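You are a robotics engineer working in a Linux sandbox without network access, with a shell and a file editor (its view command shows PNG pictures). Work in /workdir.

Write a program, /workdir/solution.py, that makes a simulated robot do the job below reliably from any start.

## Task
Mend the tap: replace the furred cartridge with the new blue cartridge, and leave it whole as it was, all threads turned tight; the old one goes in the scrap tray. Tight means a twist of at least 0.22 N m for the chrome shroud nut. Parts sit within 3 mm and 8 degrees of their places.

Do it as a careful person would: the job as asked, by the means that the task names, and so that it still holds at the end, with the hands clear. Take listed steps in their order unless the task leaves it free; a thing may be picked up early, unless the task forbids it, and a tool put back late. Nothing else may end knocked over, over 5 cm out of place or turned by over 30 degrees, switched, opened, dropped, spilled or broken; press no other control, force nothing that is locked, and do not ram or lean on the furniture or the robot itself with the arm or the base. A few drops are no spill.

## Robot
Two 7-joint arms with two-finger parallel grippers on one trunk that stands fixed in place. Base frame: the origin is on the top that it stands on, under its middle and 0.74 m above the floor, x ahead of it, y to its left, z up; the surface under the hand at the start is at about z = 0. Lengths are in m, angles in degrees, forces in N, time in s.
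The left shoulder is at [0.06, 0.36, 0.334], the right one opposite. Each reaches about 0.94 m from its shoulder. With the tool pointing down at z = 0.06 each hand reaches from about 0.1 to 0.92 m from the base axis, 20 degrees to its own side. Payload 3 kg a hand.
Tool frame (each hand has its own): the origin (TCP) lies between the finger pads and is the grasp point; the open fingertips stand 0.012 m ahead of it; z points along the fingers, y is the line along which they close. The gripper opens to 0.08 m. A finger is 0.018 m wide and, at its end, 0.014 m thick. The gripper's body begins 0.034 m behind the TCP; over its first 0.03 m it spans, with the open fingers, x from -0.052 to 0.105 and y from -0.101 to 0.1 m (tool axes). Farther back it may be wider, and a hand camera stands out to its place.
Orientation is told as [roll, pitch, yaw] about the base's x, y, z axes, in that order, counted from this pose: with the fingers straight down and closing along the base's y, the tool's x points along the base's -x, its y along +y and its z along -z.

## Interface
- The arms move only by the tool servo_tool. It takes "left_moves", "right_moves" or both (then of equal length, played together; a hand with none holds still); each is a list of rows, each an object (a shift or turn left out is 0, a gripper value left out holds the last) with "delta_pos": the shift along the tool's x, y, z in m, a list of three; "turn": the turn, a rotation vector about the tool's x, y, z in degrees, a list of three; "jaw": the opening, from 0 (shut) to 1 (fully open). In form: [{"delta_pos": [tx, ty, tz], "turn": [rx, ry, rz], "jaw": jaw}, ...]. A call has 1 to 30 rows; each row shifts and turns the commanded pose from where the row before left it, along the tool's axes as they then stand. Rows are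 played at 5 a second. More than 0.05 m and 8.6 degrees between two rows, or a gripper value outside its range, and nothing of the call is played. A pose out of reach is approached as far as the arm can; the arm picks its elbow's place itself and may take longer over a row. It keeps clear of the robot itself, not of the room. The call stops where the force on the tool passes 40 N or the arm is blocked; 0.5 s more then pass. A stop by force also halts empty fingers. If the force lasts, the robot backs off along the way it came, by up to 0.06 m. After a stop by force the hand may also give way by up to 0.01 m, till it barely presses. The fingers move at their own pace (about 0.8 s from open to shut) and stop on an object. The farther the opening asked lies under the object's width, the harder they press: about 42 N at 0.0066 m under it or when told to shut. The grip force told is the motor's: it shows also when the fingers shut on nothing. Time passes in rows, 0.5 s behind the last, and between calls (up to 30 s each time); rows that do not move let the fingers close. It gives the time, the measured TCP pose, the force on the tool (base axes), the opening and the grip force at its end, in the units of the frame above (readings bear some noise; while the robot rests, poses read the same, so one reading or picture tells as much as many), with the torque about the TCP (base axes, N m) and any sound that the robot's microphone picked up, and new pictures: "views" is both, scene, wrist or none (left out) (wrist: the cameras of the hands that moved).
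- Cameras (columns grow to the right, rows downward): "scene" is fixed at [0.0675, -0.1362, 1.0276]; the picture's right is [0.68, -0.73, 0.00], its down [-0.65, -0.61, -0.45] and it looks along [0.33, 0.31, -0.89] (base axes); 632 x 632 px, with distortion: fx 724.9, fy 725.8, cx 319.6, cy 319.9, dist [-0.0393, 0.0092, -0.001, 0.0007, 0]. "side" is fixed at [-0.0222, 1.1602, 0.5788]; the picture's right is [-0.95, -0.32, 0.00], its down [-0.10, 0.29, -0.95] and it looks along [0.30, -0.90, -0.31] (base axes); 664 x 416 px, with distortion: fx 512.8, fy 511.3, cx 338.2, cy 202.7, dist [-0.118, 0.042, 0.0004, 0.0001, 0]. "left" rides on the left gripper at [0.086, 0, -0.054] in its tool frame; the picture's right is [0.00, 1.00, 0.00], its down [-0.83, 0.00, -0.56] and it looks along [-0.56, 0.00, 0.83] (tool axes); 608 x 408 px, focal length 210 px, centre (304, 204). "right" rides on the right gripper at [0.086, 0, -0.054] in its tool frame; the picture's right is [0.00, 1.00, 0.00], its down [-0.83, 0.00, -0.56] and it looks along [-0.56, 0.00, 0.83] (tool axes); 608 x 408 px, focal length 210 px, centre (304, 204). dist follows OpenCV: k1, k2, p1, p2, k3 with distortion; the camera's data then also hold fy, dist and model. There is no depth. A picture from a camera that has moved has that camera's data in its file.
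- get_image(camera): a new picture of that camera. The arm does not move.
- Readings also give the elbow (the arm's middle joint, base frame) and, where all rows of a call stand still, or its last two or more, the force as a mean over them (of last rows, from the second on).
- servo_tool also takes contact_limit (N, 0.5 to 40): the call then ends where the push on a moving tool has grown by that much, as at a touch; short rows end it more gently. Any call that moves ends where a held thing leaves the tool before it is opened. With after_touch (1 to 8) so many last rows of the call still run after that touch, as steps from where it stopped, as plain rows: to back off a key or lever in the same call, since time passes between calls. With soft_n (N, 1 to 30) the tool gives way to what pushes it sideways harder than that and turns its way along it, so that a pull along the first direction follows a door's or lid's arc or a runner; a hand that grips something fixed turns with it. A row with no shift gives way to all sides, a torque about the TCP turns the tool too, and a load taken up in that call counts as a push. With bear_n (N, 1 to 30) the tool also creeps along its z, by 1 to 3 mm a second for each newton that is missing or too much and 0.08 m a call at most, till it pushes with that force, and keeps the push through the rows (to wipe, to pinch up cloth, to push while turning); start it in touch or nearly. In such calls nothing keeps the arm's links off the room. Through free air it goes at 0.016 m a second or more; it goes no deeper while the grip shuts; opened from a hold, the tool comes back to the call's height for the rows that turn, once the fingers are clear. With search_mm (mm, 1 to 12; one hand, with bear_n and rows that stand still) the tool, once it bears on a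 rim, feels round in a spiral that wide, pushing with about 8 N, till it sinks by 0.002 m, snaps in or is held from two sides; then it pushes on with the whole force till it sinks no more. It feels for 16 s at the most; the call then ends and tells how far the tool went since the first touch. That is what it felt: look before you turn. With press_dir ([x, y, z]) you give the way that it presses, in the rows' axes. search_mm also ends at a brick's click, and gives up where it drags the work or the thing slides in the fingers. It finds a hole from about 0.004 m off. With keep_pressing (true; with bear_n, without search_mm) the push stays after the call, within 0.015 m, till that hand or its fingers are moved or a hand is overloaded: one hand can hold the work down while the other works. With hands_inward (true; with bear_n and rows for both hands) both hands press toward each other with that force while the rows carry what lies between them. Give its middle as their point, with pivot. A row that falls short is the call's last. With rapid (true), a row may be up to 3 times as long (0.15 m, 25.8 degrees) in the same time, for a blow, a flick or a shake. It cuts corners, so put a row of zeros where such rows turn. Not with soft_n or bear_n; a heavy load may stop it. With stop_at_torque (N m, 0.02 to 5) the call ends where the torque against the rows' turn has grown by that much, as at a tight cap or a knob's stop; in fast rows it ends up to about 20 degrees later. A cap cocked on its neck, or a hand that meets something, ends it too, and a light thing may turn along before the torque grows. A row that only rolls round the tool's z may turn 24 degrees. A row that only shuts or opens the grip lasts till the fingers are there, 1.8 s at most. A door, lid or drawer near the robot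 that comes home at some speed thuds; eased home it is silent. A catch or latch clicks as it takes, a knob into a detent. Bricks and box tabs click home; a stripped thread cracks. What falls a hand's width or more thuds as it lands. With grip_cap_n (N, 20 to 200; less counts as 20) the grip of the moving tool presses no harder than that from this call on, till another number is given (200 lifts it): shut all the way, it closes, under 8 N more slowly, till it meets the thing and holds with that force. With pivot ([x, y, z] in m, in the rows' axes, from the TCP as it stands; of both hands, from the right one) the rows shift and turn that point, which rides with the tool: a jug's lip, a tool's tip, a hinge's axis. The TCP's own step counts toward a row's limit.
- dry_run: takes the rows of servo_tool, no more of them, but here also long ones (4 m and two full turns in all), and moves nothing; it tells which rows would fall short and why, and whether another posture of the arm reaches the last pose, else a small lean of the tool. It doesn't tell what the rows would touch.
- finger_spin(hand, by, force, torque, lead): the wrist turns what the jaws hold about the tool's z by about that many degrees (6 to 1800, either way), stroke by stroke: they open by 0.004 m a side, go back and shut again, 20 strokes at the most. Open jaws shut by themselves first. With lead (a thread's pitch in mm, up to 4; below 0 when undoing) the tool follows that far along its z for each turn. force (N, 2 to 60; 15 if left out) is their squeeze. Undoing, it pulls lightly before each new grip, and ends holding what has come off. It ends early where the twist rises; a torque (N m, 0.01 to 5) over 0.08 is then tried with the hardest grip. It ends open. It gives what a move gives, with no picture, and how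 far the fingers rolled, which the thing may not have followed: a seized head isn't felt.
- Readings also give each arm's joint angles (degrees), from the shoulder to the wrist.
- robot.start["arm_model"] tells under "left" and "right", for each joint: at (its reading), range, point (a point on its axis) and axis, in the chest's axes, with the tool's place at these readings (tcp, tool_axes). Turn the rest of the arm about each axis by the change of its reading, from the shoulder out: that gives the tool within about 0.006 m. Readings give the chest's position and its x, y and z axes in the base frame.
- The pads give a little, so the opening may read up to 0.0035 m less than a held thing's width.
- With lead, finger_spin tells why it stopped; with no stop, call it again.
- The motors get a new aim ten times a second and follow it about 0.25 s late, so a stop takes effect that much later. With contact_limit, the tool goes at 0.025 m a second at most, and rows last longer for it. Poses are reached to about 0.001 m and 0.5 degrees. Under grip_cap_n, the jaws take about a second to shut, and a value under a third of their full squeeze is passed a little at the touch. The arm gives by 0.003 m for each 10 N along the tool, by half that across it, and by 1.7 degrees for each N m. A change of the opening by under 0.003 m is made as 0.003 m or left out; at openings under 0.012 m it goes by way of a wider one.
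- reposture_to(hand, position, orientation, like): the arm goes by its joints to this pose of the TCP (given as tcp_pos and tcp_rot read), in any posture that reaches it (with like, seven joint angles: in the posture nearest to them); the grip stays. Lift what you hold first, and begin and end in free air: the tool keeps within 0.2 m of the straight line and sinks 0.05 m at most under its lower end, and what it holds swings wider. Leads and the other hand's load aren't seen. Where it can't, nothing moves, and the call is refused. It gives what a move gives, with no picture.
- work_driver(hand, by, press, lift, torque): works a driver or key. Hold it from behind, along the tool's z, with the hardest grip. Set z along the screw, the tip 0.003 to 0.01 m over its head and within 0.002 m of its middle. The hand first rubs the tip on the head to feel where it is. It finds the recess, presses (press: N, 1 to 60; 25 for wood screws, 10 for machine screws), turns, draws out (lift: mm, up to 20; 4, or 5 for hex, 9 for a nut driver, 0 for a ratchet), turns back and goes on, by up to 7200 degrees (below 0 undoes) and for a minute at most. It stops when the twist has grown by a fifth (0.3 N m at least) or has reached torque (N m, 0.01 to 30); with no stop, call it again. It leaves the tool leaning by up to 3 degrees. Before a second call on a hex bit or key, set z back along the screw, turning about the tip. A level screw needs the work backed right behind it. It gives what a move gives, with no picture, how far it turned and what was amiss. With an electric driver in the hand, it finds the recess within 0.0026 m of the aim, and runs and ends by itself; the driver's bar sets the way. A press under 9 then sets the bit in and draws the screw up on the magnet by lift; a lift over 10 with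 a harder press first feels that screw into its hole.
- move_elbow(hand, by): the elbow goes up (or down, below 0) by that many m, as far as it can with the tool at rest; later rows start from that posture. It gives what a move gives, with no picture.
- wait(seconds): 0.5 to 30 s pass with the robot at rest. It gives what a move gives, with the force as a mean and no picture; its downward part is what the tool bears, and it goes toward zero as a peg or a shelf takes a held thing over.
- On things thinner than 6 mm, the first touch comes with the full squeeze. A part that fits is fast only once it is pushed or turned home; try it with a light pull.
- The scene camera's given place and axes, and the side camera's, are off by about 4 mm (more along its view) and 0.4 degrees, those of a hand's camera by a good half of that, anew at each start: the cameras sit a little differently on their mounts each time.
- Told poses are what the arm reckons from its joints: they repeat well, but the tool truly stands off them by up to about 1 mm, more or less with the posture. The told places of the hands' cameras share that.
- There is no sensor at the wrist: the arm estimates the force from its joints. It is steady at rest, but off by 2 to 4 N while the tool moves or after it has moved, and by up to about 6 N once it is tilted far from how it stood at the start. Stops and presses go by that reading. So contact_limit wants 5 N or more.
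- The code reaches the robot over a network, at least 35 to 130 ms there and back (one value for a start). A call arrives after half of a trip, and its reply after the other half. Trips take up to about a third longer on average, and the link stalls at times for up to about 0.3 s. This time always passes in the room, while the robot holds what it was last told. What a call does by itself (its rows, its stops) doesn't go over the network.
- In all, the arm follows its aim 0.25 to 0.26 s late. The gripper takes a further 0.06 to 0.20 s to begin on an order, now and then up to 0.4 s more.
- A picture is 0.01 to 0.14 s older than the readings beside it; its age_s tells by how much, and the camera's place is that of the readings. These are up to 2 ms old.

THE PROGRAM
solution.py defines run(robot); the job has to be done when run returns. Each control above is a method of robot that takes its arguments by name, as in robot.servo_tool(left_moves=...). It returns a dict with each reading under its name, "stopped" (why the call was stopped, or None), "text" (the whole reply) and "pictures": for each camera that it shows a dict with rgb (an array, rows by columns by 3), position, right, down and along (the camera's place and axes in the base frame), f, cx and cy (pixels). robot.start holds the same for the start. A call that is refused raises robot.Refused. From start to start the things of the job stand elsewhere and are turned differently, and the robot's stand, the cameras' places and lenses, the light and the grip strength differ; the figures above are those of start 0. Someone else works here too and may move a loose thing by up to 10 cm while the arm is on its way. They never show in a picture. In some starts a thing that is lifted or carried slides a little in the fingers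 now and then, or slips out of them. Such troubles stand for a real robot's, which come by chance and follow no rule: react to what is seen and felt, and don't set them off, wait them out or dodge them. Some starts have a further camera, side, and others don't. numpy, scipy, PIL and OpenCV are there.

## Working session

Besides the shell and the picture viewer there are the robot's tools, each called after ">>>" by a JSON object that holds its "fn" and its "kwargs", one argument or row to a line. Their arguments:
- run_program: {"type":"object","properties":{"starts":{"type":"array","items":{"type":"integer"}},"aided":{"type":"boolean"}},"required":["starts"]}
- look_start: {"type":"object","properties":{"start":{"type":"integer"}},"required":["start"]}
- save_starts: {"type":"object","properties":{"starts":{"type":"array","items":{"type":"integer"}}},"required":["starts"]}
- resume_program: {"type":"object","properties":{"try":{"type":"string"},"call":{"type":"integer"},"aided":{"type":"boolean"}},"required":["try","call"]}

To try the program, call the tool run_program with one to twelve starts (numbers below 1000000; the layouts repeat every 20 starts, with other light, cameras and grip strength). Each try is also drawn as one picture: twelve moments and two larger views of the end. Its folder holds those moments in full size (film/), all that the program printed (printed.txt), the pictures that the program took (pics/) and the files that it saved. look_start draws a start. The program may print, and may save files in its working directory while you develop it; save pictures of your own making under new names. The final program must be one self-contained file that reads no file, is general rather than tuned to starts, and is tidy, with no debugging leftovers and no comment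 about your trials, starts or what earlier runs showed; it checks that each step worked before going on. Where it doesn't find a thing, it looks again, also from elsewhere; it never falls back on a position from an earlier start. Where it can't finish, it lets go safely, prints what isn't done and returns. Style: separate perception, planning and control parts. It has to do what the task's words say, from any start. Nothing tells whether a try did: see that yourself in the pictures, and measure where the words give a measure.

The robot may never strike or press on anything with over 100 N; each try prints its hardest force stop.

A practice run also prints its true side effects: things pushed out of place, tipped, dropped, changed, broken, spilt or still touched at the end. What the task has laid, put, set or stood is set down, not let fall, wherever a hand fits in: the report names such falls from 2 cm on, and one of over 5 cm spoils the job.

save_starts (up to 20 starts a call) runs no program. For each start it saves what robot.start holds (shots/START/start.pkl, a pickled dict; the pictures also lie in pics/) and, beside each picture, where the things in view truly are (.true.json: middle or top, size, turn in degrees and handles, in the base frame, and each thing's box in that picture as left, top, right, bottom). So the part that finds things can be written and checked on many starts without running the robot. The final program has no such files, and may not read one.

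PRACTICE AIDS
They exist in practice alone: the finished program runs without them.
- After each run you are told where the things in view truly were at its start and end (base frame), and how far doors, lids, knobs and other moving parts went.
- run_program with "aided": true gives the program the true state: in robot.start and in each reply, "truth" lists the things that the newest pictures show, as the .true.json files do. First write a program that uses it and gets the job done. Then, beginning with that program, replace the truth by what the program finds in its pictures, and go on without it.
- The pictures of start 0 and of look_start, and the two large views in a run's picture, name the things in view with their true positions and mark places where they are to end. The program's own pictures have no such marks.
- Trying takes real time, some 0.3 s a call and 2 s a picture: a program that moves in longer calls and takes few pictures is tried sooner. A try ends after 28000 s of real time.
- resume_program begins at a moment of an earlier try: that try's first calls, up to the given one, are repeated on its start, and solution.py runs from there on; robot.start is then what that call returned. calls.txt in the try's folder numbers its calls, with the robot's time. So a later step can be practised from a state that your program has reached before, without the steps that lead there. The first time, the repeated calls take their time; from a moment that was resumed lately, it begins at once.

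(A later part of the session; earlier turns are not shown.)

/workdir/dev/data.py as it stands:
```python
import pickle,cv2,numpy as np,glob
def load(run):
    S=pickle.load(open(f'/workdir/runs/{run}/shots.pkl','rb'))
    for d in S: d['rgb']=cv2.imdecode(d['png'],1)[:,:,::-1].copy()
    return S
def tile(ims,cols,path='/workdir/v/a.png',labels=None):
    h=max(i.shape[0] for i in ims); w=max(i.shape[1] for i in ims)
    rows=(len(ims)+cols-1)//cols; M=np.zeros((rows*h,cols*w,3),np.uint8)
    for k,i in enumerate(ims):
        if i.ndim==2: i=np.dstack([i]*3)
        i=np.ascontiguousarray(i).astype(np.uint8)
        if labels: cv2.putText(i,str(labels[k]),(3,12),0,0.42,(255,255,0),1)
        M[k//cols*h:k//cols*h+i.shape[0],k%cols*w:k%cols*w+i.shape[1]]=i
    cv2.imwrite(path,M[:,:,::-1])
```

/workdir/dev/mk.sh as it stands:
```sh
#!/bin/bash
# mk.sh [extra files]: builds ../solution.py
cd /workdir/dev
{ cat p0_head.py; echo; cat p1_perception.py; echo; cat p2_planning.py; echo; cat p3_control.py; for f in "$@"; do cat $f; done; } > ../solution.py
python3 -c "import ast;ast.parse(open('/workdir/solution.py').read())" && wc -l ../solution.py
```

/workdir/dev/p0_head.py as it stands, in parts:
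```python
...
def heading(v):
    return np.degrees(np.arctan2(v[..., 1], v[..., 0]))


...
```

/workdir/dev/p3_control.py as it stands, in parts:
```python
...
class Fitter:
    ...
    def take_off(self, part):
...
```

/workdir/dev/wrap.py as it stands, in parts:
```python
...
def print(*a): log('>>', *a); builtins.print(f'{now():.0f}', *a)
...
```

```bash
cd /workdir/dev; sed -n 1,330p p3_control.py
```

```text
# ======================================================================
# Control
# ======================================================================

FULL_OPENING = 0.08
HOVER = 0.06                              # over a grasp, where the hand takes a last look
SURVEY_HEIGHT, SAFE_HEIGHT = 0.38, 0.2
LEFT_REST = Stance(np.array([0.27, 0.72, 0.42]), 50.0)
LIKENESS = 0.3                            # the least score at which a part counts as seen
TIGHT = 0.5                               # N m as the arm reads it, which covers that reading's error
ATTEMPTS = 6


class Mishap(Exception):
    """A step went wrong; another attempt may do better."""


class Arm:
    """Moves one hand, and notices when it loses what it holds."""

    def __init__(self, robot, side):
        self.robot, self.side, self.reply = robot, side, robot.start
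        self.opening = FULL_OPENING
        self.hold = None
        self.resync()

    def read(self, name):
        return np.array(self.reply[f"{self.side}_{name}"])

    @property
    def axes(self):
        return Rotation.from_euler("xyz", self.read("tcp_rot"), degrees=True).as_matrix() @ attitude(0, 0)

    @property
    def stance(self):
        at, (x, y, z) = self.read("tcp_pos"), self.axes.T
        return Stance(at, unwound(heading(y) - 90, at), np.degrees(np.arctan2(x[2], -z[2])))

    @property
    def height(self):
        return float(self.read("tcp_pos")[2])

    def resync(self):
        """Rows count from the pose last commanded; after a stop that is the measured one."""
        self.aim, self.aim_axes = self.stance, self.axes
        self.doubt = 1.0            # how much of the next error counts as an error of the aim

    def servo(self, rows, **options):
        """Play the rows; tells whether they ran to their end."""
        for first in range(0, len(rows), 30):
            self.reply = self.robot.servo_tool(**{f"{self.side}_moves": rows[first:first + 30]}, **options)
            if self.hold and (self.read("width") < 0.004 or "left the tool" in self.reply["text"]):
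                part, self.hold = self.hold.part, None
                self.resync()
                raise Mishap(f"the {part.name} slipped out of the fingers")
            if self.reply["stopped"] or "out of reach" in self.reply["text"]:
                self.resync()
                return False
        return True

    def rows(self, route, step, turn):
        """Rows from the commanded pose along the route, with a still one at each corner."""
        rows, start, at, axes = [], self.aim, self.aim.at, self.aim_axes
        for goal in route:
            count = int(max(np.linalg.norm(goal.at - start.at) / step,
                            np.hypot(goal.yaw - start.yaw, goal.tilt - start.tilt) / turn)) + 1
            for stance in (start.toward(goal, (i + 1) / count) for i in range(count)):
                rows.append({"delta_pos": ((stance.at - at) @ axes).tolist(),
                             "turn": Rotation.from_matrix(axes.T @ stance.axes).as_rotvec(degrees=True).tolist()})
                at, axes = stance.at, stance.axes
            rows.append({})
            start = goal
        return rows

    def go(self, *route, step=0.03, **options):
        """Move in straight lines through these stances; tells whether the hand got there."""
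        if not self.servo(self.rows(route, step, 7.5), **options):
            return False
        self.aim = route[-1].toward(self.stance, self.doubt)
        self.aim_axes = self.aim.axes @ Rotation.from_rotvec(
            self.doubt * Rotation.from_matrix(self.aim.axes.T @ self.axes).as_rotvec()).as_matrix()
        self.doubt = 0.3
        return True

    def rise(self, z, step=0.02):
        if self.aim.at[2] < z and not self.go(self.aim.at_height(z), step=step) and self.reply["stopped"]:
            raise Mishap("the hand can't rise")

    def roll(self, by, rise=0.0, step=20.0, **options):
        """Turn the upright hand about its own axis; tells whether it turned all the way."""
        count = int(np.ceil(abs(by) / step))
        if not self.servo([{"turn": [0, 0, -by / count], "delta_pos": [0, 0, -rise / count]}] * count, **options):
            return False
        self.aim = Stance(self.aim.at + rise * UP, self.aim.yaw + by, self.aim.tilt)
        self.aim_axes = self.aim_axes @ Rotation.from_euler("z", -by, degrees=True).as_matrix()
        return True

    def open(self, opening=None):
        """Let go: open the fingers that far, or as far as they were before they shut."""
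        self.hold, self.opening = None, opening or self.opening
        if abs(self.read("width") - self.opening) > 0.003:
            self.servo([{"jaw": self.opening / FULL_OPENING}])

    def shut_on(self, part):
        self.servo([{"jaw": 0.0}])
        if abs(self.read("width") + 0.001 - 2 * part.radius) > 0.004:
            raise Mishap(f"the fingers didn't get the {part.name}")

    def route(self, goals, heights):
        route = [self.aim]
        for goal in goals:
            route += plan_route(route[-1], goal, heights, self.hold)
        return route[1:]

    def reaches(self, goals, heights):
        """Whether the arm can go to these stances, one after the other."""
        rows = [row for row in self.rows(self.route(goals, heights), 0.4, 60.0) if row]
        try:
            return "every row is in reach" in self.robot.dry_run(**{f"{self.side}_moves": rows})["text"]
        except self.robot.Refused:
            return False

    def first_in_reach(self, goals, heights):
        return next((goal for goal in islice(goals, 30) if self.reaches([goal], heights)), None)

    def travel(self, goal, heights):
        """Go to the stance over everything in the way, and settle there."""
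        route = self.route([goal], heights)
        for _ in range(2):
            if not self.go(*route):
                raise Mishap("the hand was stopped on its way")
            twist = Rotation.from_matrix(goal.axes.T @ self.axes).magnitude()
            if np.linalg.norm(self.stance.at - goal.at) < 0.0015 and twist < np.radians(1.0):
                return
            self.resync()
            route = [goal]

    def feel_down(self, z, beyond):
        """Sink until a touch that is expected at height z; tells whether there was one."""
        goal, last = self.aim.at_height(z - beyond), np.inf
        while not self.go(goal, step=0.0025, contact_limit=6):
            if not self.reply["stopped"]:
                raise Mishap("the hand can't reach down")
            if self.height < z + 0.002 or last - self.height < 0.001:
                return True
            last = self.height
        return False


class Lookout:
    """Takes the hand's camera to where it is needed, and keeps the layout up to date."""

    def __init__(self, arm):
        self.arm, self.mount, self.layout = arm, np.zeros(6), None
        self.swing = 0.0            # added to all viewing directions, to look from elsewhere

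    def view(self, rows=ROWS_ABOVE_FINGERS):
        side = self.arm.side
        return View(self.arm.robot.get_image(camera=side)["pictures"][side], self.mount, rows)

    def look_at(self, point, height, turns):
        """Views of the point, with the hand at that height and turned that far from the middle of its range."""
        heights = self.layout.heights() if self.layout else np.zeros(MAP.shape[:2])
        yaws = sorted(unwound(mid_yaw(point) + self.swing + np.array(turns, float), point))
        views = []
        for yaw in yaws if self.arm.aim.yaw < np.mean(yaws) else yaws[::-1]:
            stance = self.arm.first_in_reach(plan_looks(point, height, yaw, heights), heights)
            if stance:
                self.arm.travel(stance, heights)
                views.append(self.view())
        if not views:
            raise Mishap("there is no place to look from")
        return views

    def survey(self):
        """Look over the whole work place for the board, the tray and free room."""
        old = self.layout
        centre = old.board.centre if old else np.array([0.34, 0.1, 0.0])
        views = self.look_at(at_height(centre, BOARD_TOP), SURVEY_HEIGHT, (-105, -15, 75))
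        board = find_rectangle(views, board_colour, BOARD_SIZE, BOARD_TOP)
        tray = find_rectangle(views, tray_colour, TRAY_SIZE, TRAY_RIM - 0.004)
        if board is None or tray is None:
            raise Mishap("the board and the tray aren't both to be seen")
        if old:
            self.layout = replace(old, board=board, tray=tray, plain=find_plain(views, board))
            for part, pose in list(old.loose.items()):
                if fit_again(part, views, pose, 0.006).score < LIKENESS / 2:
                    self.layout.lift(part)
                else:
                    self.layout.lay(part, pose)
        else:
            head = max((fit_on_tap(HEAD, [view], board.centre, 0.2) for view in views), key=lambda fit: fit.score)
            if head.score < LIKENESS:
                raise Mishap("the tap isn't to be seen")
            self.layout = Layout(board, tray, at_height(head.centre, 0.0), find_plain(views, board),
                                 [BORE, OLD, NUT, HEAD])
        return views

    def get_bearings(self):
        """Find the tap and calibrate the camera on it; gives the heading of a lobe of its head."""
        views = self.survey()
        close = self.look_at(at_height(self.layout.tap, TAP_TOP), SAFE_HEIGHT, (-135, -45, 45, 135))
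        self.mount, self.layout.tap = calibrate(views + close, self.layout.tap)
        return lobe_yaw(HEAD, close, Pose(at_height(self.layout.tap, HEAD.seat)))

    def tap_views(self, height=SAFE_HEIGHT):
        return self.look_at(at_height(self.layout.tap, self.layout.stack[-1].shoulder), height, (-90, 90))

    def sight_tap(self):
        """Check that the tap shows the part it should, and take its place anew; gives that part's pose and the views."""
        layout, part = self.layout, self.layout.stack[-1]
        for height, reach in ((SAFE_HEIGHT, 0.01), (0.3, 0.11), (SAFE_HEIGHT, 0.01)):
            views = self.tap_views(height)
            pose = fit_on_tap(part, views, layout.tap, reach, np.arange(0, part.proud + 1e-4, 0.0015))
            if pose.score > LIKENESS:
                layout.tap = at_height(pose.centre, 0.0)
                if height == SAFE_HEIGHT:
                    return pose, views
        raise Mishap(f"the {part.name} isn't to be seen on the tap")

    def sight_tray(self):
        views = self.look_at(at_height(self.layout.tray.centre, TRAY_RIM), SAFE_HEIGHT, (-45,))
        tray = find_rectangle(views, tray_colour, TRAY_SIZE, TRAY_RIM - 0.002)
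        if tray is None:
            raise Mishap("the tray isn't where it was")
        self.layout.tray = tray

    def examine(self, part, near):
        """Look closely for the loose part near that place; gives its pose and the views, or None."""
        views = self.look_at(near, near[2] + 0.1, (-60, 60))
        places = self.layout.resting_places(square_of_points(near, 0.03, 0.003))
        fits = {kind: fit_loose(kind, views, *places, 5)[0] for kind in (HEAD, NUT, OLD, NEW)}
        pose, askew = fits[part], fit_askew(part, views, fits[part])
        if askew.axis @ pose.axis < np.cos(np.radians(10)) and askew.score > max(pose.score, LIKENESS) + 0.08:
            pose = askew
        known = self.layout.loose.get(part)
        expected = known and apart(known.centre, pose.centre) < 0.004 and known.axis @ pose.axis > 0.9
        rivals = [fit.score for fit in fits.values() if apart(fit.centre, pose.centre) < 0.015]
        if pose.score < max([0.7 * LIKENESS if expected else LIKENESS] + rivals):
            return None
        self.layout.lay(part, pose)
        return pose, views

    def fell_on_tap(self, part):
        """The pose of a lost part if it sits on the tap, with the views; else None."""
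        layout = self.layout
        if abs(part.seat - NEXT_SEAT[layout.stack[-1]]) > 0.001:
            return None
        views = self.tap_views()
        pose = fit_on_tap(part, views, layout.tap, 0.008, np.arange(0, 0.028, 0.002))
        if pose.score < LIKENESS:
            return None
        layout.mount(part)
        return pose, views

    def locate(self, part):
        """Find the part wherever it now is; gives its pose and the close views of it."""
        if part in self.layout.stack:
            return self.sight_tap()
        known = self.layout.loose.get(part)
        found = self.examine(part, known.centre) if known else self.fell_on_tap(part)
        if found:
            return found
        self.layout.lift(part)
        views = self.survey()
        guesses = fit_loose(part, views, *self.layout.resting_places(self.layout.surroundings()), 40)
        tried = []
        for guess in guesses:
            if len(tried) < 4 and all(apart(guess.centre, place) > 0.025 for place in tried):
                tried.append(guess.centre)
                found = self.examine(part, guess.centre)
                if found:
                    return found
        raise Mishap(f"the {part.name} isn't to be found")

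    def confirm(self, part, pose, views):
        """From just over the part, check that it is still there; gives its pose from all the views."""
        view = self.view(ALL_ROWS)
        now = fit_again(part, [view], pose, 0.015)
        if now.score < 0.6 * LIKENESS or apart(now.centre, pose.centre) > 0.005:
            raise Mishap(f"the {part.name} isn't where it should be")
        return fit_again(part, views + [view], pose, 0.003)


NEXT_SEAT = {BORE: NEW.seat, OLD: NUT.seat, NEW: NUT.seat, NUT: HEAD.seat, HEAD: np.inf}


class Fitter:
    """The job, step by step. Each step starts from what it finds, so it can be tried again."""

    def __init__(self, robot):
        self.left, self.arm = Arm(robot, "left"), Arm(robot, "right")
        self.lookout = Lookout(self.arm)
        self.first_lobe = None      # heading of a lobe of the head as it was found
        self.head_turn = 0.0        # how far the head has been turned since

    @property
    def layout(self):
        return self.lookout.layout

    # ---- taking and setting down

    def close_in(self, part, grasp):
        if not self.arm.go(grasp, step=0.005, contact_limit=10):
            raise Mishap(f"the fingers met something on their way to the {part.name}")
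        self.arm.shut_on(part)

    def take_loose(self, part, pose, views, grasp):
        arm = self.arm
        arm.open(part.opening)
        arm.travel(grasp.shifted(HOVER * UP), self.layout.heights())
        seen = self.lookout.confirm(part, pose, views)
        self.close_in(part, grasp.shifted(seen.centre - pose.centre))
        self.layout.lift(part)
        arm.hold = Hold.of(part, seen, arm.stance)
        arm.rise(arm.height + 0.02, step=0.005)

    def take_from_tap(self, part, pose, views):
        arm, layout = self.arm, self.layout
        grasp = Stance(pose.centre + part.grip * UP, grip_yaw(part, pose, views, -90 if part is NUT else 0))
        arm.open(part.opening)
        arm.travel(grasp.shifted(HOVER * UP), layout.heights())
        self.close_in(part, grasp)
        if part is NUT:
            self.unscrew()
        layout.lift(part)
        arm.hold = Hold(part, part.grip * UP, 0.0)
        if not arm.go(arm.aim.at_height(self.over_tap(part)), step=0.003):
            arm.open()
            raise Mishap(f"the {part.name} doesn't come off")
```

```bash
cd /workdir/dev; sed -n 331,700p p3_control.py; cat off.py; cat stop1.py
```

```text
    def over_tap(self, part):
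        """The height of the hand at which the held part is well clear of the tap."""
        return self.layout.top + part.half + part.grip + 0.02

    def set_down(self, stance):
        """Lower the held part until it touches, let go, and see that it stayed."""
        arm, hold = self.arm, self.arm.hold
        arm.travel(stance.shifted(0.025 * UP), self.layout.heights())
        if not arm.feel_down(stance.at[2], 0.014) or arm.height > stance.at[2] + 0.018:
            raise Mishap(f"the {hold.part.name} doesn't come to rest there")
        arm.open()
        self.layout.lay(hold.part, hold.pose(stance))
        arm.rise(stance.at[2] + HOVER)
        self.lookout.confirm(hold.part, hold.pose(stance), [])

    def park(self):
        arm = self.arm
        stance = arm.first_in_reach(plan_parking(arm.hold, self.layout, arm.aim.yaw), self.layout.heights())
        if stance is None:
            raise Mishap(f"there is no room for the {arm.hold.part.name}")
        self.set_down(stance)

    def rearrange(self, part, pose, views):
        """Move a part that lies on its side or stands out of easy reach."""
        heights = self.layout.heights()
        for grasp, set_downs in islice(plan_moves(part, pose, self.layout, grip_yaw(part, pose, views)), 40):
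            if self.arm.reaches([grasp], heights):
                for stance in islice(set_downs, 8):
                    if self.arm.reaches([grasp, stance], heights):
                        self.take_loose(part, pose, views, grasp)
                        return self.set_down(stance)
        raise Mishap(f"the {part.name} can't be taken where it is")

    def make_ready(self, part):
        """Get the part upright where the hand can take it from above; gives its pose, views and that grasp."""
        for _ in range(5):
            pose, views = self.lookout.locate(part)
            if part in self.layout.stack:
                return pose, views, None
            if pose.lean < 10:
                heights = self.layout.heights(without=part)
                grasps = plan_grasps(part, pose, heights, grip_yaw(part, pose, views), tilts=[0])
                grasp = self.arm.first_in_reach(grasps, heights)
                if grasp:
                    return pose, views, grasp
            self.rearrange(part, pose, views)
        raise Mishap(f"the {part.name} doesn't get upright")

    # ---- work on the tap

    def regrip(self, gripped, z, turn):
        """Let go of the nut, which was gripped in that stance, and wind the hand back for the next stroke.

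        Half a turn swings an off-centre hand across the nut's axis, so the axis lies midway.
        """
        arm = self.arm
        axis = at_height((gripped.at + arm.stance.at) / 2, z)
        yaw = mid_yaw(axis) + turn
        yaw += wrap(arm.stance.yaw - yaw, NUT_LOBE)
        arm.open()
        arm.roll(yaw - arm.aim.yaw)
        arm.resync()
        arm.go(Stance(axis, yaw))

    def unscrew(self):
        """Turn the gripped nut back, half a turn a stroke, until it follows a light pull."""
        arm, z = self.arm, self.arm.aim.at[2]
        for _ in range(12):
            gripped = arm.stance
            if not arm.roll(180, THREAD_PITCH / 2):
                raise Mishap("the shroud nut doesn't turn")
            before, z = arm.height, z + THREAD_PITCH / 2
            if arm.go(arm.aim.shifted(0.003 * UP)) and arm.height > before + 0.002:
                return
            self.regrip(gripped, z, -90)
            arm.shut_on(NUT)
        raise Mishap("the shroud nut doesn't come free")

    def seat(self, yaw):
        """Lower the held part onto the tap, feeling for its place if it lands on a rim."""
        arm, layout, hold, part = self.arm, self.layout, self.arm.hold, self.arm.hold.part
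        goal = Stance(at_height(layout.tap, part.seat + part.proud) - attitude(yaw, 0) @ hold.offset, yaw)
        arm.travel(goal.at_height(self.over_tap(part)), layout.heights())
        if not arm.feel_down(goal.at[2], 0.004):
            raise Mishap(f"the {part.name} finds nothing to rest on")
        if arm.height > goal.at[2] + 0.0025:
            arm.servo([{}] * 10, bear_n=9, search_mm=4)
            arm.resync()
        excess = arm.height - goal.at[2]
        if excess > 0.0025 and excess > 0.003 + fit_slide(part, self.lookout.view(ALL_ROWS), hold.pose(arm.stance).centre):
            raise Mishap(f"the {part.name} doesn't go onto the tap")
        arm.open()
        layout.mount(part)
        arm.rise(SAFE_HEIGHT)

    def touch_top(self):
        """Rest the fingertips on the tap's top part, astride the spindle; gives how far it stands proud."""
        arm, layout = self.arm, self.layout
        goal = Stance(at_height(layout.tap, layout.stack[-1].shoulder + FINGER_TIP), mid_yaw(layout.tap))
        arm.open(0.02)
        arm.travel(goal.shifted(0.03 * UP), layout.heights())
        if not arm.feel_down(goal.at[2], 0.005):
            part = layout.stack.pop()
            raise Mishap(f"the {part.name} isn't on the tap")
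        return arm.height - goal.at[2]

    def wring(self, idle):
        """Turn on in small steps; tells whether the twist got to TIGHT and stayed there."""
        arm, firm = self.arm, 0
        while firm < 2 and arm.aim.yaw > mid_yaw(arm.aim.at) - 145 and arm.roll(-2):
            firm = firm + 1 if arm.read("wrist_torque")[2] - idle > TIGHT else 0
        return firm == 2

    # ---- the steps

    def get_ready(self):
        self.left.rise(LEFT_REST.at[2])
        self.arm.rise(SURVEY_HEIGHT)
        if not self.left.go(LEFT_REST):
            raise Mishap("the left hand doesn't get out of the way")
        self.first_lobe = self.lookout.get_bearings()

    def take_off(self, part):
        self.lookout.survey()
        pose, views = self.lookout.locate(part)
        if part in self.layout.stack:
            self.take_from_tap(part, pose, views)
            yaw = self.arm.aim.yaw
            self.park()
            if part is HEAD:
                self.head_turn += self.arm.aim.yaw - yaw

    def scrap(self):
        arm = self.arm
        self.lookout.survey()
        pose, views = self.lookout.locate(OLD)
        if OLD in self.layout.stack:
            self.take_from_tap(OLD, pose, views)
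        else:
            heights = self.layout.heights(without=OLD)
            grasp = arm.first_in_reach(plan_grasps(OLD, pose, heights, mid_yaw(pose.centre)), heights)
            if grasp is None and self.layout.tray.outside(pose.centre) < -0.01:
                return
            if grasp is None:
                raise Mishap("the furred cartridge can't be taken where it is")
            self.take_loose(OLD, pose, views, grasp)
        self.lookout.sight_tray()
        stance = arm.first_in_reach(plan_scrapping(arm.hold, self.layout), self.layout.heights())
        if stance is None:
            raise Mishap("the tray is out of reach")
        self.set_down(stance)

    def put_on(self, part):
        arm, yaw = self.arm, mid_yaw(self.layout.tap)
        if part not in self.layout.stack:
            self.lookout.sight_tap()
        pose, views, grasp = self.make_ready(part)
        if grasp is None:
            self.take_from_tap(part, pose, views)
        else:
            self.take_loose(part, pose, views, grasp)
        if part is HEAD:
            self.head_turn += wrap(lobe_yaw(HEAD, views, pose) - self.first_lobe - self.head_turn, 360 / HEAD.lobes)
            yaw = unwound(arm.aim.yaw - self.head_turn, self.layout.tap)
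            yaw -= 360 / HEAD.lobes * np.trunc((yaw - mid_yaw(self.layout.tap)) / 150)
        self.seat(yaw)
        if part is HEAD:
            self.head_turn = 0.0
        if self.touch_top() > part.proud + 0.0025:
            raise Mishap(f"the {part.name} stands proud")

    def tighten(self):
        """Screw the nut down, half a turn a stroke, until two strokes running end tight."""
        arm = self.arm
        pose, views = self.lookout.sight_tap()
        start = Stance(at_height(pose.centre, NUT.seat + NUT.proud + 0.001), grip_yaw(NUT, pose, views, 90))
        arm.open(NUT.opening)
        arm.travel(start.shifted(HOVER * UP), self.layout.heights())
        if not arm.go(start, step=0.005, contact_limit=10):
            raise Mishap("the fingers met something on their way to the shroud nut")
        was_tight = False
        for _ in range(13):
            idle = arm.read("wrist_torque")[2]
            arm.shut_on(NUT)
            gripped = arm.stance
            tight = not arm.roll(-180, -THREAD_PITCH, 6.0, stop_at_torque=0.35) and self.wring(idle)
            if tight and was_tight and gripped.yaw - arm.stance.yaw < 40:
                break
            was_tight = tight
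            self.regrip(gripped, start.at[2], 90)
        else:
            raise Mishap("the shroud nut doesn't get tight")
        arm.open()
        arm.rise(SAFE_HEIGHT)
        if self.touch_top() > 0.0025:
            raise Mishap("the shroud nut is tight before it is home")

    def press_head(self):
        arm = self.arm
        self.touch_top()
        for _ in range(12):
            if not arm.servo([{"delta_pos": [0, 0, 0.0015]}, {}]) or "snap" in arm.reply["text"]:
                break
        snapped = "snap" in arm.reply["text"]
        arm.resync()
        arm.rise(SAFE_HEIGHT)
        if not snapped and self.touch_top() > 0.0008:
            raise Mishap("the head doesn't snap home")

    def look_over(self):
        self.lookout.sight_tap()
        self.lookout.survey()
        pose, _ = self.lookout.locate(OLD)
        if self.layout.tray.outside(pose.centre) > -0.01:
            self.scrap()
        self.arm.rise(SAFE_HEIGHT)

    def recover(self):
        """Let go of what is fast, set down what is loose, and get clear."""
        self.lookout.swing = wrap(self.lookout.swing + 25, 80)
        try:
            if self.arm.hold is None:
                self.arm.open()
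            self.arm.rise(SAFE_HEIGHT, step=0.01)
            if self.arm.hold:
                self.park()
        except Mishap as mishap:
            print(f"While getting clear: {mishap}.")
            if self.arm.hold:
                self.arm.feel_down(0.0, 0.0)
                self.arm.open()
                self.arm.rise(SAFE_HEIGHT)

    def attempt(self, step):
        for _ in range(ATTEMPTS):
            try:
                step()
                return True
            except Mishap as mishap:
                print(f"Trying again: {mishap}.")
                self.recover()
        return False

    def mend(self):
        steps = [("find the tap", self.get_ready),
                 ("stand the blue cartridge ready", lambda: self.make_ready(NEW)),
                 ("take the head off", lambda: self.take_off(HEAD)),
                 ("take the shroud nut off", lambda: self.take_off(NUT)),
                 ("put the furred cartridge in the tray", self.scrap),
                 ("put the blue cartridge in", lambda: self.put_on(NEW)),
                 ("put the shroud nut on", lambda: self.put_on(NUT)),
                 ("tighten the shroud nut", self.tighten),
                 ("put the head on", lambda: self.put_on(HEAD)),
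                 ("press the head home", self.press_head),
                 ("look the work over", self.look_over)]
        for done, (_, step) in enumerate(steps):
            if not self.attempt(step):
                print("Not done: " + "; ".join(name for name, _ in steps[done:]) + ".")
                return
        print("The tap is mended.")


def run(robot):
    Fitter(robot).mend()
from data import *
exec(open('/workdir/dev/p0_head.py').read()+open('/workdir/dev/p1_perception.py').read()+open('/workdir/dev/p2_planning.py').read())
import time,itertools
np.set_printoptions(precision=2,suppress=True,linewidth=200)
NAMES={HEAD:'white tap head',NUT:'chrome shroud nut',OLD:'furred cartridge',NEW:'blue cartridge'}
def groups(run,key,n):
    S=load(run); G=[]
    for tag,g in itertools.groupby(S,key=lambda d:d['tag']):
        g=list(g)
        if key in tag.split('/')[-1]:
            for i in range(0,len(g)-n+1,n):
                T={}
                for d in g[i:i+n]: T.update(d['truth'])
                G.append(([View(d,S[-1]['mount']) for d in g[i:i+n]],T,g[i]['t'],tag))
    return G
def layout_of(V,T):
    b=find_rectangle(V,board_colour,BOARD_SIZE,BOARD_TOP); t=find_rectangle(V,tray_colour,TRAY_SIZE,0.03)
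    x=T['pillar tap body']; tap=at_height(np.array(x['centre'])+0.0275*direction(x['yaw']+90.),0)
    return Layout(b,t,tap,find_plain(V,b),[BORE,OLD])
def crop(v,p,r=40,k=3):
    u,w=np.rint(v.project(np.array(p,float))).astype(int); im=np.pad(v.rgb,((r,r),(r,r),(0,0)))
    u=np.clip(u,0,607); w=np.clip(w,0,407)
    return cv2.resize(im[w:w+2*r,u:u+2*r],None,fx=k,fy=k,interpolation=cv2.INTER_CUBIC).clip(0,255)
def inject(f):
    def stop(part): raise SystemError('stop')
    f.take_off = stop
```

```bash
cd /workdir/dev; ./mk.sh wrap.py; nproc; ls ../runs | tail -5
```

```text
1408 ../solution.py
2
024_start8
025_start7
026_start10
026_start18
026_start7
```

>>> {"fn": "run_program", "kwargs": {
  "starts": [1,2,3,4,5,6,8,9],
  "aided": true
}}

```text
start 1: the program ran to its end; ended at 860 s after 453 calls; force stops 0; side effects: none; picture: runs/027_start1/film.png
truly, at the start (base frame, m): blue cartridge middle [0.305, 0.202, 0.042], turned -149.0 degrees; chrome shroud nut middle [0.385, -0.03, 0.104], turned -90.0 degrees; white tap head middle [0.385, -0.03, 0.137], turned -90.0 degrees; scrap top [0.415, 0.175, 0.016], turned -90.0 degrees; pillar tap leaflet middle [0.614, 0.073, 0.133], turned -91.0 degrees; scrap tray middle [0.415, 0.175, 0.023], turned -90.0 degrees; yellow t-shirt middle [0.437, -0.295, 0.022], its own corners (two of the hem, then the upper outer ends) [[0.387, -0.318, 0.003], [0.441, -0.289, 0.002], [0.469, -0.357, 0.001], [0.393, -0.18, 0.002]], the middle of its top edge [0.482, -0.26, 0.002], 22% lying open; pillar tap body middle [0.357, -0.03, 0.057], turned -90.0 degrees
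truly, at the end (base frame, m): blue cartridge middle [0.386, -0.029, 0.108], turned -170.0 degrees; chrome shroud nut middle [0.385, -0.029, 0.104], turned -5.0 degrees; white tap head middle [0.385, -0.029, 0.137], turned -89.0 degrees; furred cartridge middle [0.414, 0.177, 0.046], turned -83.0 degrees; scrap top [0.415, 0.175, 0.016], turned -90.0 degrees; scrap tray middle [0.415, 0.175, 0.023], turned -90.0 degrees; pillar tap leaflet middle [0.614, 0.073, 0.133], turned -91.0 degrees; tap parts board middle [0.355, 0.065, 0.006], turned -90.0 degrees; pillar tap body middle [0.357, -0.029, 0.057], turned -90.0 degrees
truly, parts that move: radiator bleed knob turns from 0 (shut) to 180 (open) degrees: -0 at the start, -0 to -0 on the way, -0 at the end
285 Trying again: the hand was stopped on its way.
441 Trying again: the shroud nut slipped out of the fingers.
518 Trying again: the shroud nut isn't where it should be.
860 The tap is mended.

start 2: the program ran to its end; ended at 851 s after 460 calls; force stops 0; side effects: none; picture: runs/027_start2/film.png
truly, at the start (base frame, m): blue cartridge middle [0.236, 0.041, 0.042], turned 125.0 degrees; chrome shroud nut middle [0.385, -0.03, 0.104], turned -90.0 degrees; white tap head middle [0.385, -0.03, 0.137], turned -90.0 degrees; scrap top [0.358, 0.155, 0.016], turned 70.0 degrees; pillar tap leaflet middle [0.614, 0.086, 0.133], turned -91.0 degrees; yellow t-shirt middle [0.437, -0.295, 0.022], its own corners (two of the hem, then the upper outer ends) [[0.386, -0.318, 0.003], [0.441, -0.289, 0.002], [0.469, -0.357, 0.001], [0.393, -0.18, 0.002]], the middle of its top edge [0.482, -0.26, 0.002], 22% lying open; pillar tap body middle [0.357, -0.03, 0.057], turned -90.0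 degrees
truly, at the end (base frame, m): blue cartridge middle [0.386, -0.029, 0.108], turned 57.0 degrees; chrome shroud nut middle [0.385, -0.03, 0.104], turned -152.0 degrees; white tap head middle [0.385, -0.03, 0.137], turned -89.0 degrees; furred cartridge middle [0.357, 0.155, 0.046], turned -75.0 degrees; scrap top [0.358, 0.155, 0.016], turned 70.0 degrees; scrap tray middle [0.358, 0.155, 0.023], turned 70.0 degrees; tap parts board middle [0.355, 0.065, 0.006], turned -90.0 degrees; pillar tap body middle [0.358, -0.03, 0.057], turned -90.0 degrees; pillar tap leaflet middle [0.614, 0.086, 0.133], turned -91.0 degrees
325 Trying again: the blue cartridge slipped out of the fingers.
505 Trying again: the shroud nut isn't where it should be.
851 The tap is mended.

start 3: the program ran to its end; ended at 596 s after 329 calls; force stops 0; side effects: none; picture: runs/027_start3/film.png
truly, at the start (base frame, m): blue cartridge middle [0.234, 0.164, 0.042], turned 159.0 degrees; chrome shroud nut middle [0.385, -0.03, 0.104], turned -90.0 degrees; white tap head middle [0.385, -0.03, 0.137], turned -90.0 degrees; scrap top [0.415, 0.175, 0.016], turned -90.0 degrees; pillar tap leaflet middle [0.608, 0.023, 0.133], turned -88.0 degrees; scrap tray middle [0.415, 0.175, 0.023], turned -90.0 degrees; east sash window middle [1.015, -0.05, 0.552], slid to 0.0 (shut 0.0, open 0.45); yellow t-shirt middle [0.437, -0.295, 0.022], its own corners (two of the hem, then the upper outer ends) [[0.386, -0.318, 0.003], [0.441, -0.289, 0.002], [0.469, -0.357, 0.001], [0.393, -0.18, 0.002]], the middle of its top edge [0.482, -0.26, 0.002], 22% lying open; pillar tap body middle [0.357, -0.03, 0.057], turned -90.0 degrees
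truly, at the end (base frame, m): blue cartridge middle [0.386, -0.03, 0.108], turned 128.0 degrees; chrome shroud nut middle [0.5, -0.03, 0.024], turned 90.0 degrees; white tap head middle [0.306, 0.094, 0.027], turned 180.0 degrees; furred cartridge middle [0.415, 0.176, 0.046], turned -84.0 degrees; scrap top [0.415, 0.175, 0.016], turned -90.0 degrees; pillar tap body middle [0.357, -0.03, 0.057], turned -90.0 degrees; pillar tap leaflet middle [0.609, 0.023, 0.133], turned -88.0 degrees; tap parts board middle [0.355, 0.065, 0.006], turned -90.0 degrees; scrap tray middle [0.415, 0.175, 0.023], turned -90.0 degrees; yellow t-shirt middle [0.437, -0.295, 0.022], its own corners (two of the hem, then the upper outer ends) [[0.386, -0.318, 0.003], [0.441, -0.289, 0.002], [0.469, -0.357, 0.001], [0.393, -0.18, 0.002]], the middle of its top edge [0.482, -0.26, 0.002], 22% lying open; tray goods board middle [0.365, -0.125, -0.179], turned -90.0 degrees
truly, parts that move: east sash window slides from 0 (shut) to 450 (open) mm: 0 at the start, 0 to 0 on the way, 0 at the end; radiator bleed knob turns from 0 (shut) to 180 (open) degrees: -0 at the start, -0 to -0 on the way, -0 at the end
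231 Trying again: the shroud nut isn't where it should be.
372 Trying again: the blue cartridge slipped out of the fingers.
474 Trying again: the shroud nut can't be taken where it is.
498 Trying again: the shroud nut can't be taken where it is.
522 Trying again: the shroud nut can't be taken where it is.
544 Trying again: the shroud nut can't be taken where it is.
567 Trying again: the shroud nut can't be taken where it is.
591 Trying again: the shroud nut can't be taken where it is.
596 Not done: put the shroud nut on; tighten the shroud nut; put the head on; press the head home; look the work over.

start 4: the program ran to its end; ended at 767 s after 439 calls; force stops 0; side effects: none; picture: runs/027_start4/film.png
truly, at the start (base frame, m): blue cartridge middle [0.255, 0.096, 0.042], turned 136.0 degrees; chrome shroud nut middle [0.385, -0.03, 0.104], turned -90.0 degrees; white tap head middle [0.385, -0.03, 0.137], turned -90.0 degrees; scrap top [0.343, 0.193, 0.016], turned -168.0 degrees; pillar tap leaflet middle [0.613, 0.124, 0.133], turned -90.0 degrees; scrap tray middle [0.343, 0.193, 0.023], turned -168.0 degrees; east sash window middle [1.015, -0.05, 0.552], slid to 0.0 (shut 0.0, open 0.45); tap parts board middle [0.355, 0.065, 0.006], turned -90.0 degrees
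truly, at the end (base frame, m): blue cartridge middle [0.386, -0.029, 0.108], turned 114.0 degrees; chrome shroud nut middle [0.386, -0.03, 0.104], turned 178.0 degrees; white tap head middle [0.386, -0.03, 0.137], turned -134.0 degrees; furred cartridge middle [0.343, 0.193, 0.046], turned -72.0 degrees; scrap top [0.343, 0.193, 0.016], turned -168.0 degrees; scrap tray middle [0.343, 0.193, 0.023], turned -168.0 degrees; tap parts board middle [0.355, 0.065, 0.006], turned -90.0 degrees; pillar tap body middle [0.358, -0.03, 0.057], turned -90.0 degrees; pillar tap leaflet middle [0.613, 0.124, 0.133], turned -90.0 degrees
truly, parts that move: east sash window slides from 0 (shut) to 450 (open) mm: 0 at the start, 0 to 0 on the way, 0 at the end
626 Trying again: the head isn't where it should be.
767 The tap is mended.

start 5: the program ran to its end; ended at 676 s after 351 calls; force stops 0; side effects: none; picture: runs/027_start5/film.png
truly, at the start (base frame, m): blue cartridge middle [0.231, 0.11, 0.042], turned -49.0 degrees; chrome shroud nut middle [0.385, -0.03, 0.104], turned -90.0 degrees; white tap head middle [0.385, -0.03, 0.137], turned -90.0 degrees; scrap top [0.415, 0.175, 0.016], turned -90.0 degrees; pillar tap leaflet middle [0.609, 0.112, 0.133], turned -91.0 degrees; yellow t-shirt middle [0.437, -0.295, 0.022], its own corners (two of the hem, then the upper outer ends) [[0.386, -0.318, 0.003], [0.441, -0.289, 0.002], [0.469, -0.357, 0.001], [0.393, -0.18, 0.002]], the middle of its top edge [0.482, -0.26, 0.002], 22% lying open; scrap tray middle [0.415, 0.175, 0.023], turned -90.0 degrees
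truly, at the end (base frame, m): blue cartridge middle [0.385, -0.03, 0.108], turned -74.0 degrees; chrome shroud nut middle [0.498, -0.146, 0.025], turned 90.0 degrees; white tap head middle [0.196, -0.032, 0.015], turned -165.0 degrees; furred cartridge middle [0.407, 0.178, 0.046], turned -63.0 degrees; scrap top [0.408, 0.189, 0.016], turned -82.0 degrees; scrap tray middle [0.408, 0.189, 0.023], turned -82.0 degrees; pillar tap leaflet middle [0.614, 0.111, 0.133], turned -90.0 degrees; tap parts board middle [0.355, 0.065, 0.006], turned -90.0 degrees; pillar tap body middle [0.357, -0.03, 0.057], turned -90.0 degrees
truly, parts that move: radiator bleed knob turns from 0 (shut) to 180 (open) degrees: -0 at the start, -0 to -0 on the way, -0 at the end
241 Trying again: the shroud nut isn't where it should be.
490 Trying again: the shroud nut can't be taken where it is.
514 Trying again: the shroud nut can't be taken where it is.
538 Trying again: the shroud nut can't be taken where it is.
561 Trying again: the shroud nut can't be taken where it is.
645 Trying again: the shroud nut can't be taken where it is.
671 Trying again: the shroud nut can't be taken where it is.
676 Not done: put the shroud nut on; tighten the shroud nut; put the head on; press the head home; look the work over.

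start 6: the program ran to its end; ended at 671 s after 390 calls; force stops 0; side effects: none; picture: runs/027_start6/film.png
truly, at the start (base frame, m): blue cartridge middle [0.291, 0.144, 0.042], turned -144.0 degrees; chrome shroud nut middle [0.385, -0.03, 0.104], turned -90.0 degrees; white tap head middle [0.385, -0.03, 0.137], turned -90.0 degrees; scrap top [0.4, 0.131, 0.016], turned -98.0 degrees; pillar tap leaflet middle [0.608, 0.105, 0.133], turned -92.0 degrees; scrap tray middle [0.4, 0.131, 0.023], turned -98.0 degrees; east sash window middle [1.015, -0.05, 0.552], slid to 0.0 (shut 0.0, open 0.45); yellow t-shirt middle [0.437, -0.295, 0.022], its own corners (two of the hem, then the upper outer ends) [[0.386, -0.318, 0.003], [0.441, -0.289, 0.002], [0.469, -0.357, 0.001], [0.393, -0.18, 0.002]], the middle of its top edge [0.482, -0.26, 0.002], 22% lying open
truly, at the end (base frame, m): blue cartridge middle [0.386, -0.029, 0.108], turned -164.0 degrees; chrome shroud nut middle [0.385, -0.029, 0.104], turned 179.0 degrees; white tap head middle [0.385, -0.029, 0.137], turned -89.0 degrees; furred cartridge middle [0.402, 0.133, 0.046], turned -88.0 degrees; scrap top [0.4, 0.131, 0.016], turned -98.0 degrees; scrap tray middle [0.4, 0.131, 0.023], turned -98.0 degrees; tap parts board middle [0.355, 0.065, 0.006], turned -90.0 degrees; pillar tap body middle [0.358, -0.029, 0.057], turned -90.0 degrees; pillar tap leaflet middle [0.608, 0.105, 0.133], turned -92.0 degrees
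truly, parts that move: east sash window slides from 0 (shut) to 450 (open) mm: 0 at the start, 0 to 0 on the way, 0 at the end; radiator bleed knob turns from 0 (shut) to 180 (open) degrees: -0 at the start, -0 to -0 on the way, -0 at the end
271 Trying again: the tray is out of reach.
671 The tap is mended.

start 8: the program ran to its end; ended at 1026 s after 574 calls; force stops 0; side effects: none; picture: runs/027_start8/film.png
truly, at the start (base frame, m): blue cartridge middle [0.267, 0.383, 0.042], turned -9.0 degrees; chrome shroud nut middle [0.385, 0.17, 0.104], turned -90.0 degrees; white tap head middle [0.385, 0.17, 0.137], turned -90.0 degrees; scrap top [0.415, 0.375, 0.016], turned -90.0 degrees; scrap tray middle [0.415, 0.375, 0.023], turned -90.0 degrees; pillar tap leaflet middle [0.608, 0.277, 0.133], turned -87.0 degrees; yellow t-shirt middle [0.437, -0.095, 0.022], its own corners (two of the hem, then the upper outer ends) [[0.386, -0.118, 0.003], [0.441, -0.089, 0.002], [0.469, -0.157, 0.001], [0.393, 0.02, 0.002]], the middle of its top edge [0.482, -0.06, 0.002], 22% lying open; tap parts board middle [0.355, 0.265, 0.006], turned -90.0 degrees; pillar tap body middle [0.357, 0.17, 0.057], turned -90.0 degrees
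truly, at the end (base frame, m): blue cartridge middle [0.386, 0.169, 0.108], turned 82.0 degrees; chrome shroud nut middle [0.386, 0.17, 0.104], turned -171.0 degrees; white tap head middle [0.386, 0.17, 0.137], turned -90.0 degrees; furred cartridge middle [0.396, 0.367, 0.046], turned -84.0 degrees; scrap top [0.415, 0.375, 0.016], turned -90.0 degrees; scrap tray middle [0.415, 0.375, 0.023], turned -90.0 degrees; tap parts board middle [0.355, 0.265, 0.006], turned -90.0 degrees; pillar tap body middle [0.358, 0.17, 0.057], turned -90.0 degrees; pillar tap leaflet middle [0.608, 0.277, 0.133], turned -87.0 degrees
394 Trying again: the shroud nut isn't where it should be.
491 Trying again: the shroud nut isn't to be found.
583 Trying again: the shroud nut isn't to be found.
702 Trying again: the shroud nut doesn't go onto the tap.
1026 The tap is mended.

start 9: the program ran to its end; ended at 850 s after 493 calls; force stops 0; side effects: none; picture: runs/027_start9/film.png
truly, at the start (base frame, m): blue cartridge middle [0.233, 0.045, 0.042], turned 122.0 degrees; chrome shroud nut middle [0.385, -0.03, 0.104], turned -90.0 degrees; white tap head middle [0.385, -0.03, 0.137], turned -90.0 degrees; scrap top [0.391, 0.134, 0.016], turned -142.0 degrees; pillar tap leaflet middle [0.614, 0.095, 0.133], turned -88.0 degrees; yellow t-shirt middle [0.437, -0.295, 0.022], its own corners (two of the hem, then the upper outer ends) [[0.386, -0.318, 0.003], [0.441, -0.289, 0.002], [0.469, -0.357, 0.001], [0.393, -0.18, 0.002]], the middle of its top edge [0.482, -0.26, 0.002], 22% lying open; scrap tray middle [0.391, 0.134, 0.023], turned -142.0 degrees; pillar tap body middle [0.357, -0.03, 0.057], turned -90.0 degrees; tap parts board middle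 [0.355, 0.065, 0.006], turned -90.0 degrees
truly, at the end (base frame, m): blue cartridge middle [0.233, 0.045, 0.042], turned 122.0 degrees; chrome shroud nut middle [0.392, -0.036, 0.122], turned 57.0 degrees; white tap head middle [0.186, -0.041, 0.015], turned -150.0 degrees; furred cartridge middle [0.385, -0.03, 0.108], turned -90.0 degrees; scrap top [0.391, 0.134, 0.016], turned -142.0 degrees; pillar tap body middle [0.357, -0.03, 0.057], turned -90.0 degrees; tap parts board middle [0.355, 0.065, 0.006], turned -90.0 degrees; scrap tray middle [0.391, 0.134, 0.023], turned -142.0 degrees; pillar tap leaflet middle [0.614, 0.095, 0.133], turned -88.0 degrees; yellow t-shirt middle [0.437, -0.295, 0.022], its own corners (two of the hem, then the upper outer ends) [[0.386, -0.318, 0.003], [0.441, -0.289, 0.002], [0.469, -0.357, 0.001], [0.393, -0.18, 0.002]], the middle of its top edge [0.482, -0.26, 0.002], 22% lying open; tray goods board middle [0.365, -0.125, -0.179], turned -90.0 degrees
231 Trying again: the shroud nut isn't where it should be.
320 Trying again: the shroud nut isn't to be found.
410 Trying again: the shroud nut isn't to be found.
503 Trying again: the shroud nut isn't to be found.
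640 Trying again: the furred cartridge isn't to be seen on the tap.
682 Trying again: the furred cartridge isn't to be seen on the tap.
724 Trying again: the furred cartridge isn't to be seen on the tap.
765 Trying again: the furred cartridge isn't to be seen on the tap.
808 Trying again: the furred cartridge isn't to be seen on the tap.
850 Trying again: the furred cartridge isn't to be seen on the tap.
850 Not done: put the furred cartridge in the tray; put the blue cartridge in; put the shroud nut on; tighten the shroud nut; put the head on; press the head home; look the work over.
```

```bash
cd /workdir/runs; for s in 3 5 9; do echo == $s; grep -n -A22 "take_off(shroud nut)" 027_start$s/log.txt | head -0; awk '$1>195 && $1<245' 027_start$s/log.txt | cut -c1-260 | head -24; done
```

```text
== 3
 198.2    roll(-179.8591) -> True <[384.9 -29.7 115.2] y-13 t-0> w 67.1 F [3.5 0.3 0. ] Tz -0.1
 200.8    shut_on(shroud nut) -> . <[385.5 -30.  111.6] y-12 t-0> w 48.2 F [1.7 0.2 0.2] Tz -0.11
 203.2    roll(180,0.0008) -> True <[385.1 -30.  112.3] y168 t0> w 48.2 F [-1.9  2.3  0.3] Tz -0.11
 208.2    roll(-179.5798) -> True <[385.1 -30.3 115.7] y-12 t0> w 67.1 F [ 0.8  1.3 -1. ] Tz 0.1
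 210.9    shut_on(shroud nut) -> . <[386.  -29.9 113.2] y-11 t0> w 48.2 F [ 0.9 -0.3  0.6] Tz 0.08
 213.2    roll(180,0.0008) -> True <[385.  -29.8 113.2] y170 t-0> w 48.2 F [-1.7  0.9  1. ] Tz -0.12
 219.0  set_down(<[188.  76.  18.] y199 t0>)
 228.4   feel_down(0.0180,0.0140) -> True <[188.   76.6  18.9] y199 t-0> w 48.2 F [1.6 1.  0.2] Tz -0.21
 230.8    fit_again confirm shroud nut at [188.9  82.8  14.5] lean 0 score 0.08 err [  2.9  -2.2 -58.5] tilt 1 
 230.8 >> Trying again: the shroud nut isn't where it should be.
 230.8 recover()
 234.3 take_off(shroud nut)
== 5
 197.4    shut_on(shroud nut) -> . <[385.8 -30.7 110.8] y-13 t-0> w 48.2 F [0.5 0.1 1.6] Tz -0.17
 199.8    roll(180,0.0008) -> True <[384.7 -30.3 111.4] y167 t-0> w 48.2 F [-2.3  0.9  0.8] Tz -0.1
 204.9    roll(-179.7900) -> True <[385.5 -30.9 114.2] y-14 t0> w 67.0 F [0.9 0.4 0.4] Tz -0.04
 207.8    shut_on(shroud nut) -> . <[385.4 -30.6 112.7] y-12 t0> w 48.2 F [ 0.2 -0.6  3. ] Tz -0.08
 210.2    roll(180,0.0008) -> True <[385.2 -30.5 113.3] y168 t-0> w 48.2 F [0.5 0.6 0.5] Tz -0.11
 215.4    roll(-180.0705) -> True <[385.4 -30.5 115.5] y-12 t-1> w 67.3 F [0.3 0.7 1.5] Tz -0.23
 218.2    shut_on(shroud nut) -> . <[385.4 -30.8 113. ] y-12 t-0> w 48.2 F [0.4 0.4 1.9] Tz -0.22
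 220.6    roll(180,0.0008) -> True <[385.4 -30.4 113.8] y168 t-0> w 48.2 F [0.9 0.1 0.6] Tz -0.02
 226.4  set_down(<[305. 184.  30.] y3 t0>)
 237.8   feel_down(0.0300,0.0140) -> True <[304.8 184.5  31. ] y3 t-0> w 48.2 F [0.5 1.1 0. ] Tz -0.15
 240.6    fit_again confirm shroud nut at [310.1 197.5  26.5] lean 0 score 0.04 err [  6.1  22.5 -59.5] tilt 0 
 240.6 >> Trying again: the shroud nut isn't where it should be.
 240.6 recover()
 244.0 take_off(shroud nut)
== 9
 197.1    roll(-179.9300) -> True <[385.2 -29.7 115.2] y-13 t-0> w 67.1 F [-0.4 -0.3 -1.5] Tz -0.17
 199.7    shut_on(shroud nut) -> . <[384.7 -30.1 111.7] y-13 t0> w 48.1 F [-0.8 -0.9 -1.2] Tz -0.04
 202.1    roll(180,0.0008) -> True <[385.2 -30.  112.5] y168 t-0> w 48.1 F [ 1.1  1.1 -0.6] Tz -0.12
 206.8    roll(-179.8605) -> True <[384.8 -30.1 115.6] y-13 t-0> w 67.1 F [ 0.7  0.1 -0.6] Tz -0.13
 209.2    shut_on(shroud nut) -> . <[385.1 -30.1 113.2] y-12 t0> w 48.2 F [-0.2 -0.4 -1.7] Tz -0.18
 211.6    roll(180,0.0008) -> True <[384.7 -29.9 113.5] y168 t-0> w 48.1 F [-0.2 -0.4 -0.2] Tz -0.12
 217.3  set_down(<[260. 157.  30.] y3 t0>)
 228.3   feel_down(0.0300,0.0140) -> True <[259.3 156.9  31. ] y3 t-0> w 48.2 F [-1.2 -0.3 -0.4] Tz -0.09
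 230.7    fit_again confirm shroud nut at [249.5 140.4  26.5] lean 0 score 0.07 err [ -9.5 -25.6 -59.5] tilt 1 
 230.7 >> Trying again: the shroud nut isn't where it should be.
 230.7 recover()
 234.0 take_off(shroud nut)
 237.3   note [394.1 -37.3 380.1] ['heard: thud']
```

```bash
cd /workdir/dev; cat data.py; cat > u1.py <<'E'
from off import *
ims=[]
for run in ['027_start3','027_start5','027_start9','027_start1','027_start2','027_start8']:
    S=load(run)
    for d in S:
        if 'take_off(shroud nut)/set_down' in d['tag'] or ('set_down' in d['tag'] and 'shroud' in d['tag']):
            x=d['truth'].get('chrome shroud nut')
            if x is None: print(run,d['t'],'none'); continue
            print(run,round(d['t']),(np.array(x['centre'])-d['tcp'])@d['rot']*1000,x['tilt'],x['yaw'], 'handyaw',heading(d['rot'][:,1])-90)
            if (np.array(x['centre'])-d['tcp'])[2]>-0.03: ims.append(np.asarray(d['rgb'])[150:408,150:460])
tile(ims[:6],3)
E
python3 u1.py; grep -n "def tile" -A8 data.py
```

```text
import pickle,cv2,numpy as np,glob
def load(run):
    S=pickle.load(open(f'/workdir/runs/{run}/shots.pkl','rb'))
    for d in S: d['rgb']=cv2.imdecode(d['png'],1)[:,:,::-1].copy()
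    return S
def tile(ims,cols,path='/workdir/v/a.png',labels=None):
    h=max(i.shape[0] for i in ims); w=max(i.shape[1] for i in ims)
    rows=(len(ims)+cols-1)//cols; M=np.zeros((rows*h,cols*w,3),np.uint8)
    for k,i in enumerate(ims):
        if i.ndim==2: i=np.dstack([i]*3)
        i=np.ascontiguousarray(i).astype(np.uint8)
        if labels: cv2.putText(i,str(labels[k]),(3,12),0,0.42,(255,255,0),1)
        M[k//cols*h:k//cols*h+i.shape[0],k%cols*w:k%cols*w+i.shape[1]]=i
    cv2.imwrite(path,M[:,:,::-1])
027_start3 231 [ 0.68 -9.38  4.62] 1 123.0 handyaw -161.10000000000002
027_start5 241 [ 0.88 -9.06  3.92] 0 -72.0 handyaw 3.0
027_start9 231 [-0.12  9.11  3.8 ] 1 -72.0 handyaw 3.299999999999997
027_start1 239 [-0.69 -0.61 62.9 ] 0 107.0 handyaw -177.69965093450404
027_start2 237 [-0.16  0.25 63.7 ] 0 -102.0 handyaw -26.69982546698619
027_start8 261 [ 0.96  0.15 62.9 ] 0 93.0 handyaw -161.00017453301382
027_start8 667 [-18.13   0.11  62.54] 0 97.0 handyaw 52.10000000000002
027_start8 716 [-2.65 -0.61 62.98] 0 58.0 handyaw 73.20087265443587
027_start8 756 [-17.7    0.12  62.34] 0 89.0 handyaw -225.77394952447938
6:def tile(ims,cols,path='/workdir/v/a.png',labels=None):
7-    h=max(i.shape[0] for i in ims); w=max(i.shape[1] for i in ims)
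8-    rows=(len(ims)+cols-1)//cols; M=np.zeros((rows*h,cols*w,3),np.uint8)
9-    for k,i in enumerate(ims):
10-        if i.ndim==2: i=np.dstack([i]*3)
11-        i=np.ascontiguousarray(i).astype(np.uint8)
12-        if labels: cv2.putText(i,str(labels[k]),(3,12),0,0.42,(255,255,0),1)
13-        M[k//cols*h:k//cols*h+i.shape[0],k%cols*w:k%cols*w+i.shape[1]]=i
14-    cv2.imwrite(path,M[:,:,::-1])
```

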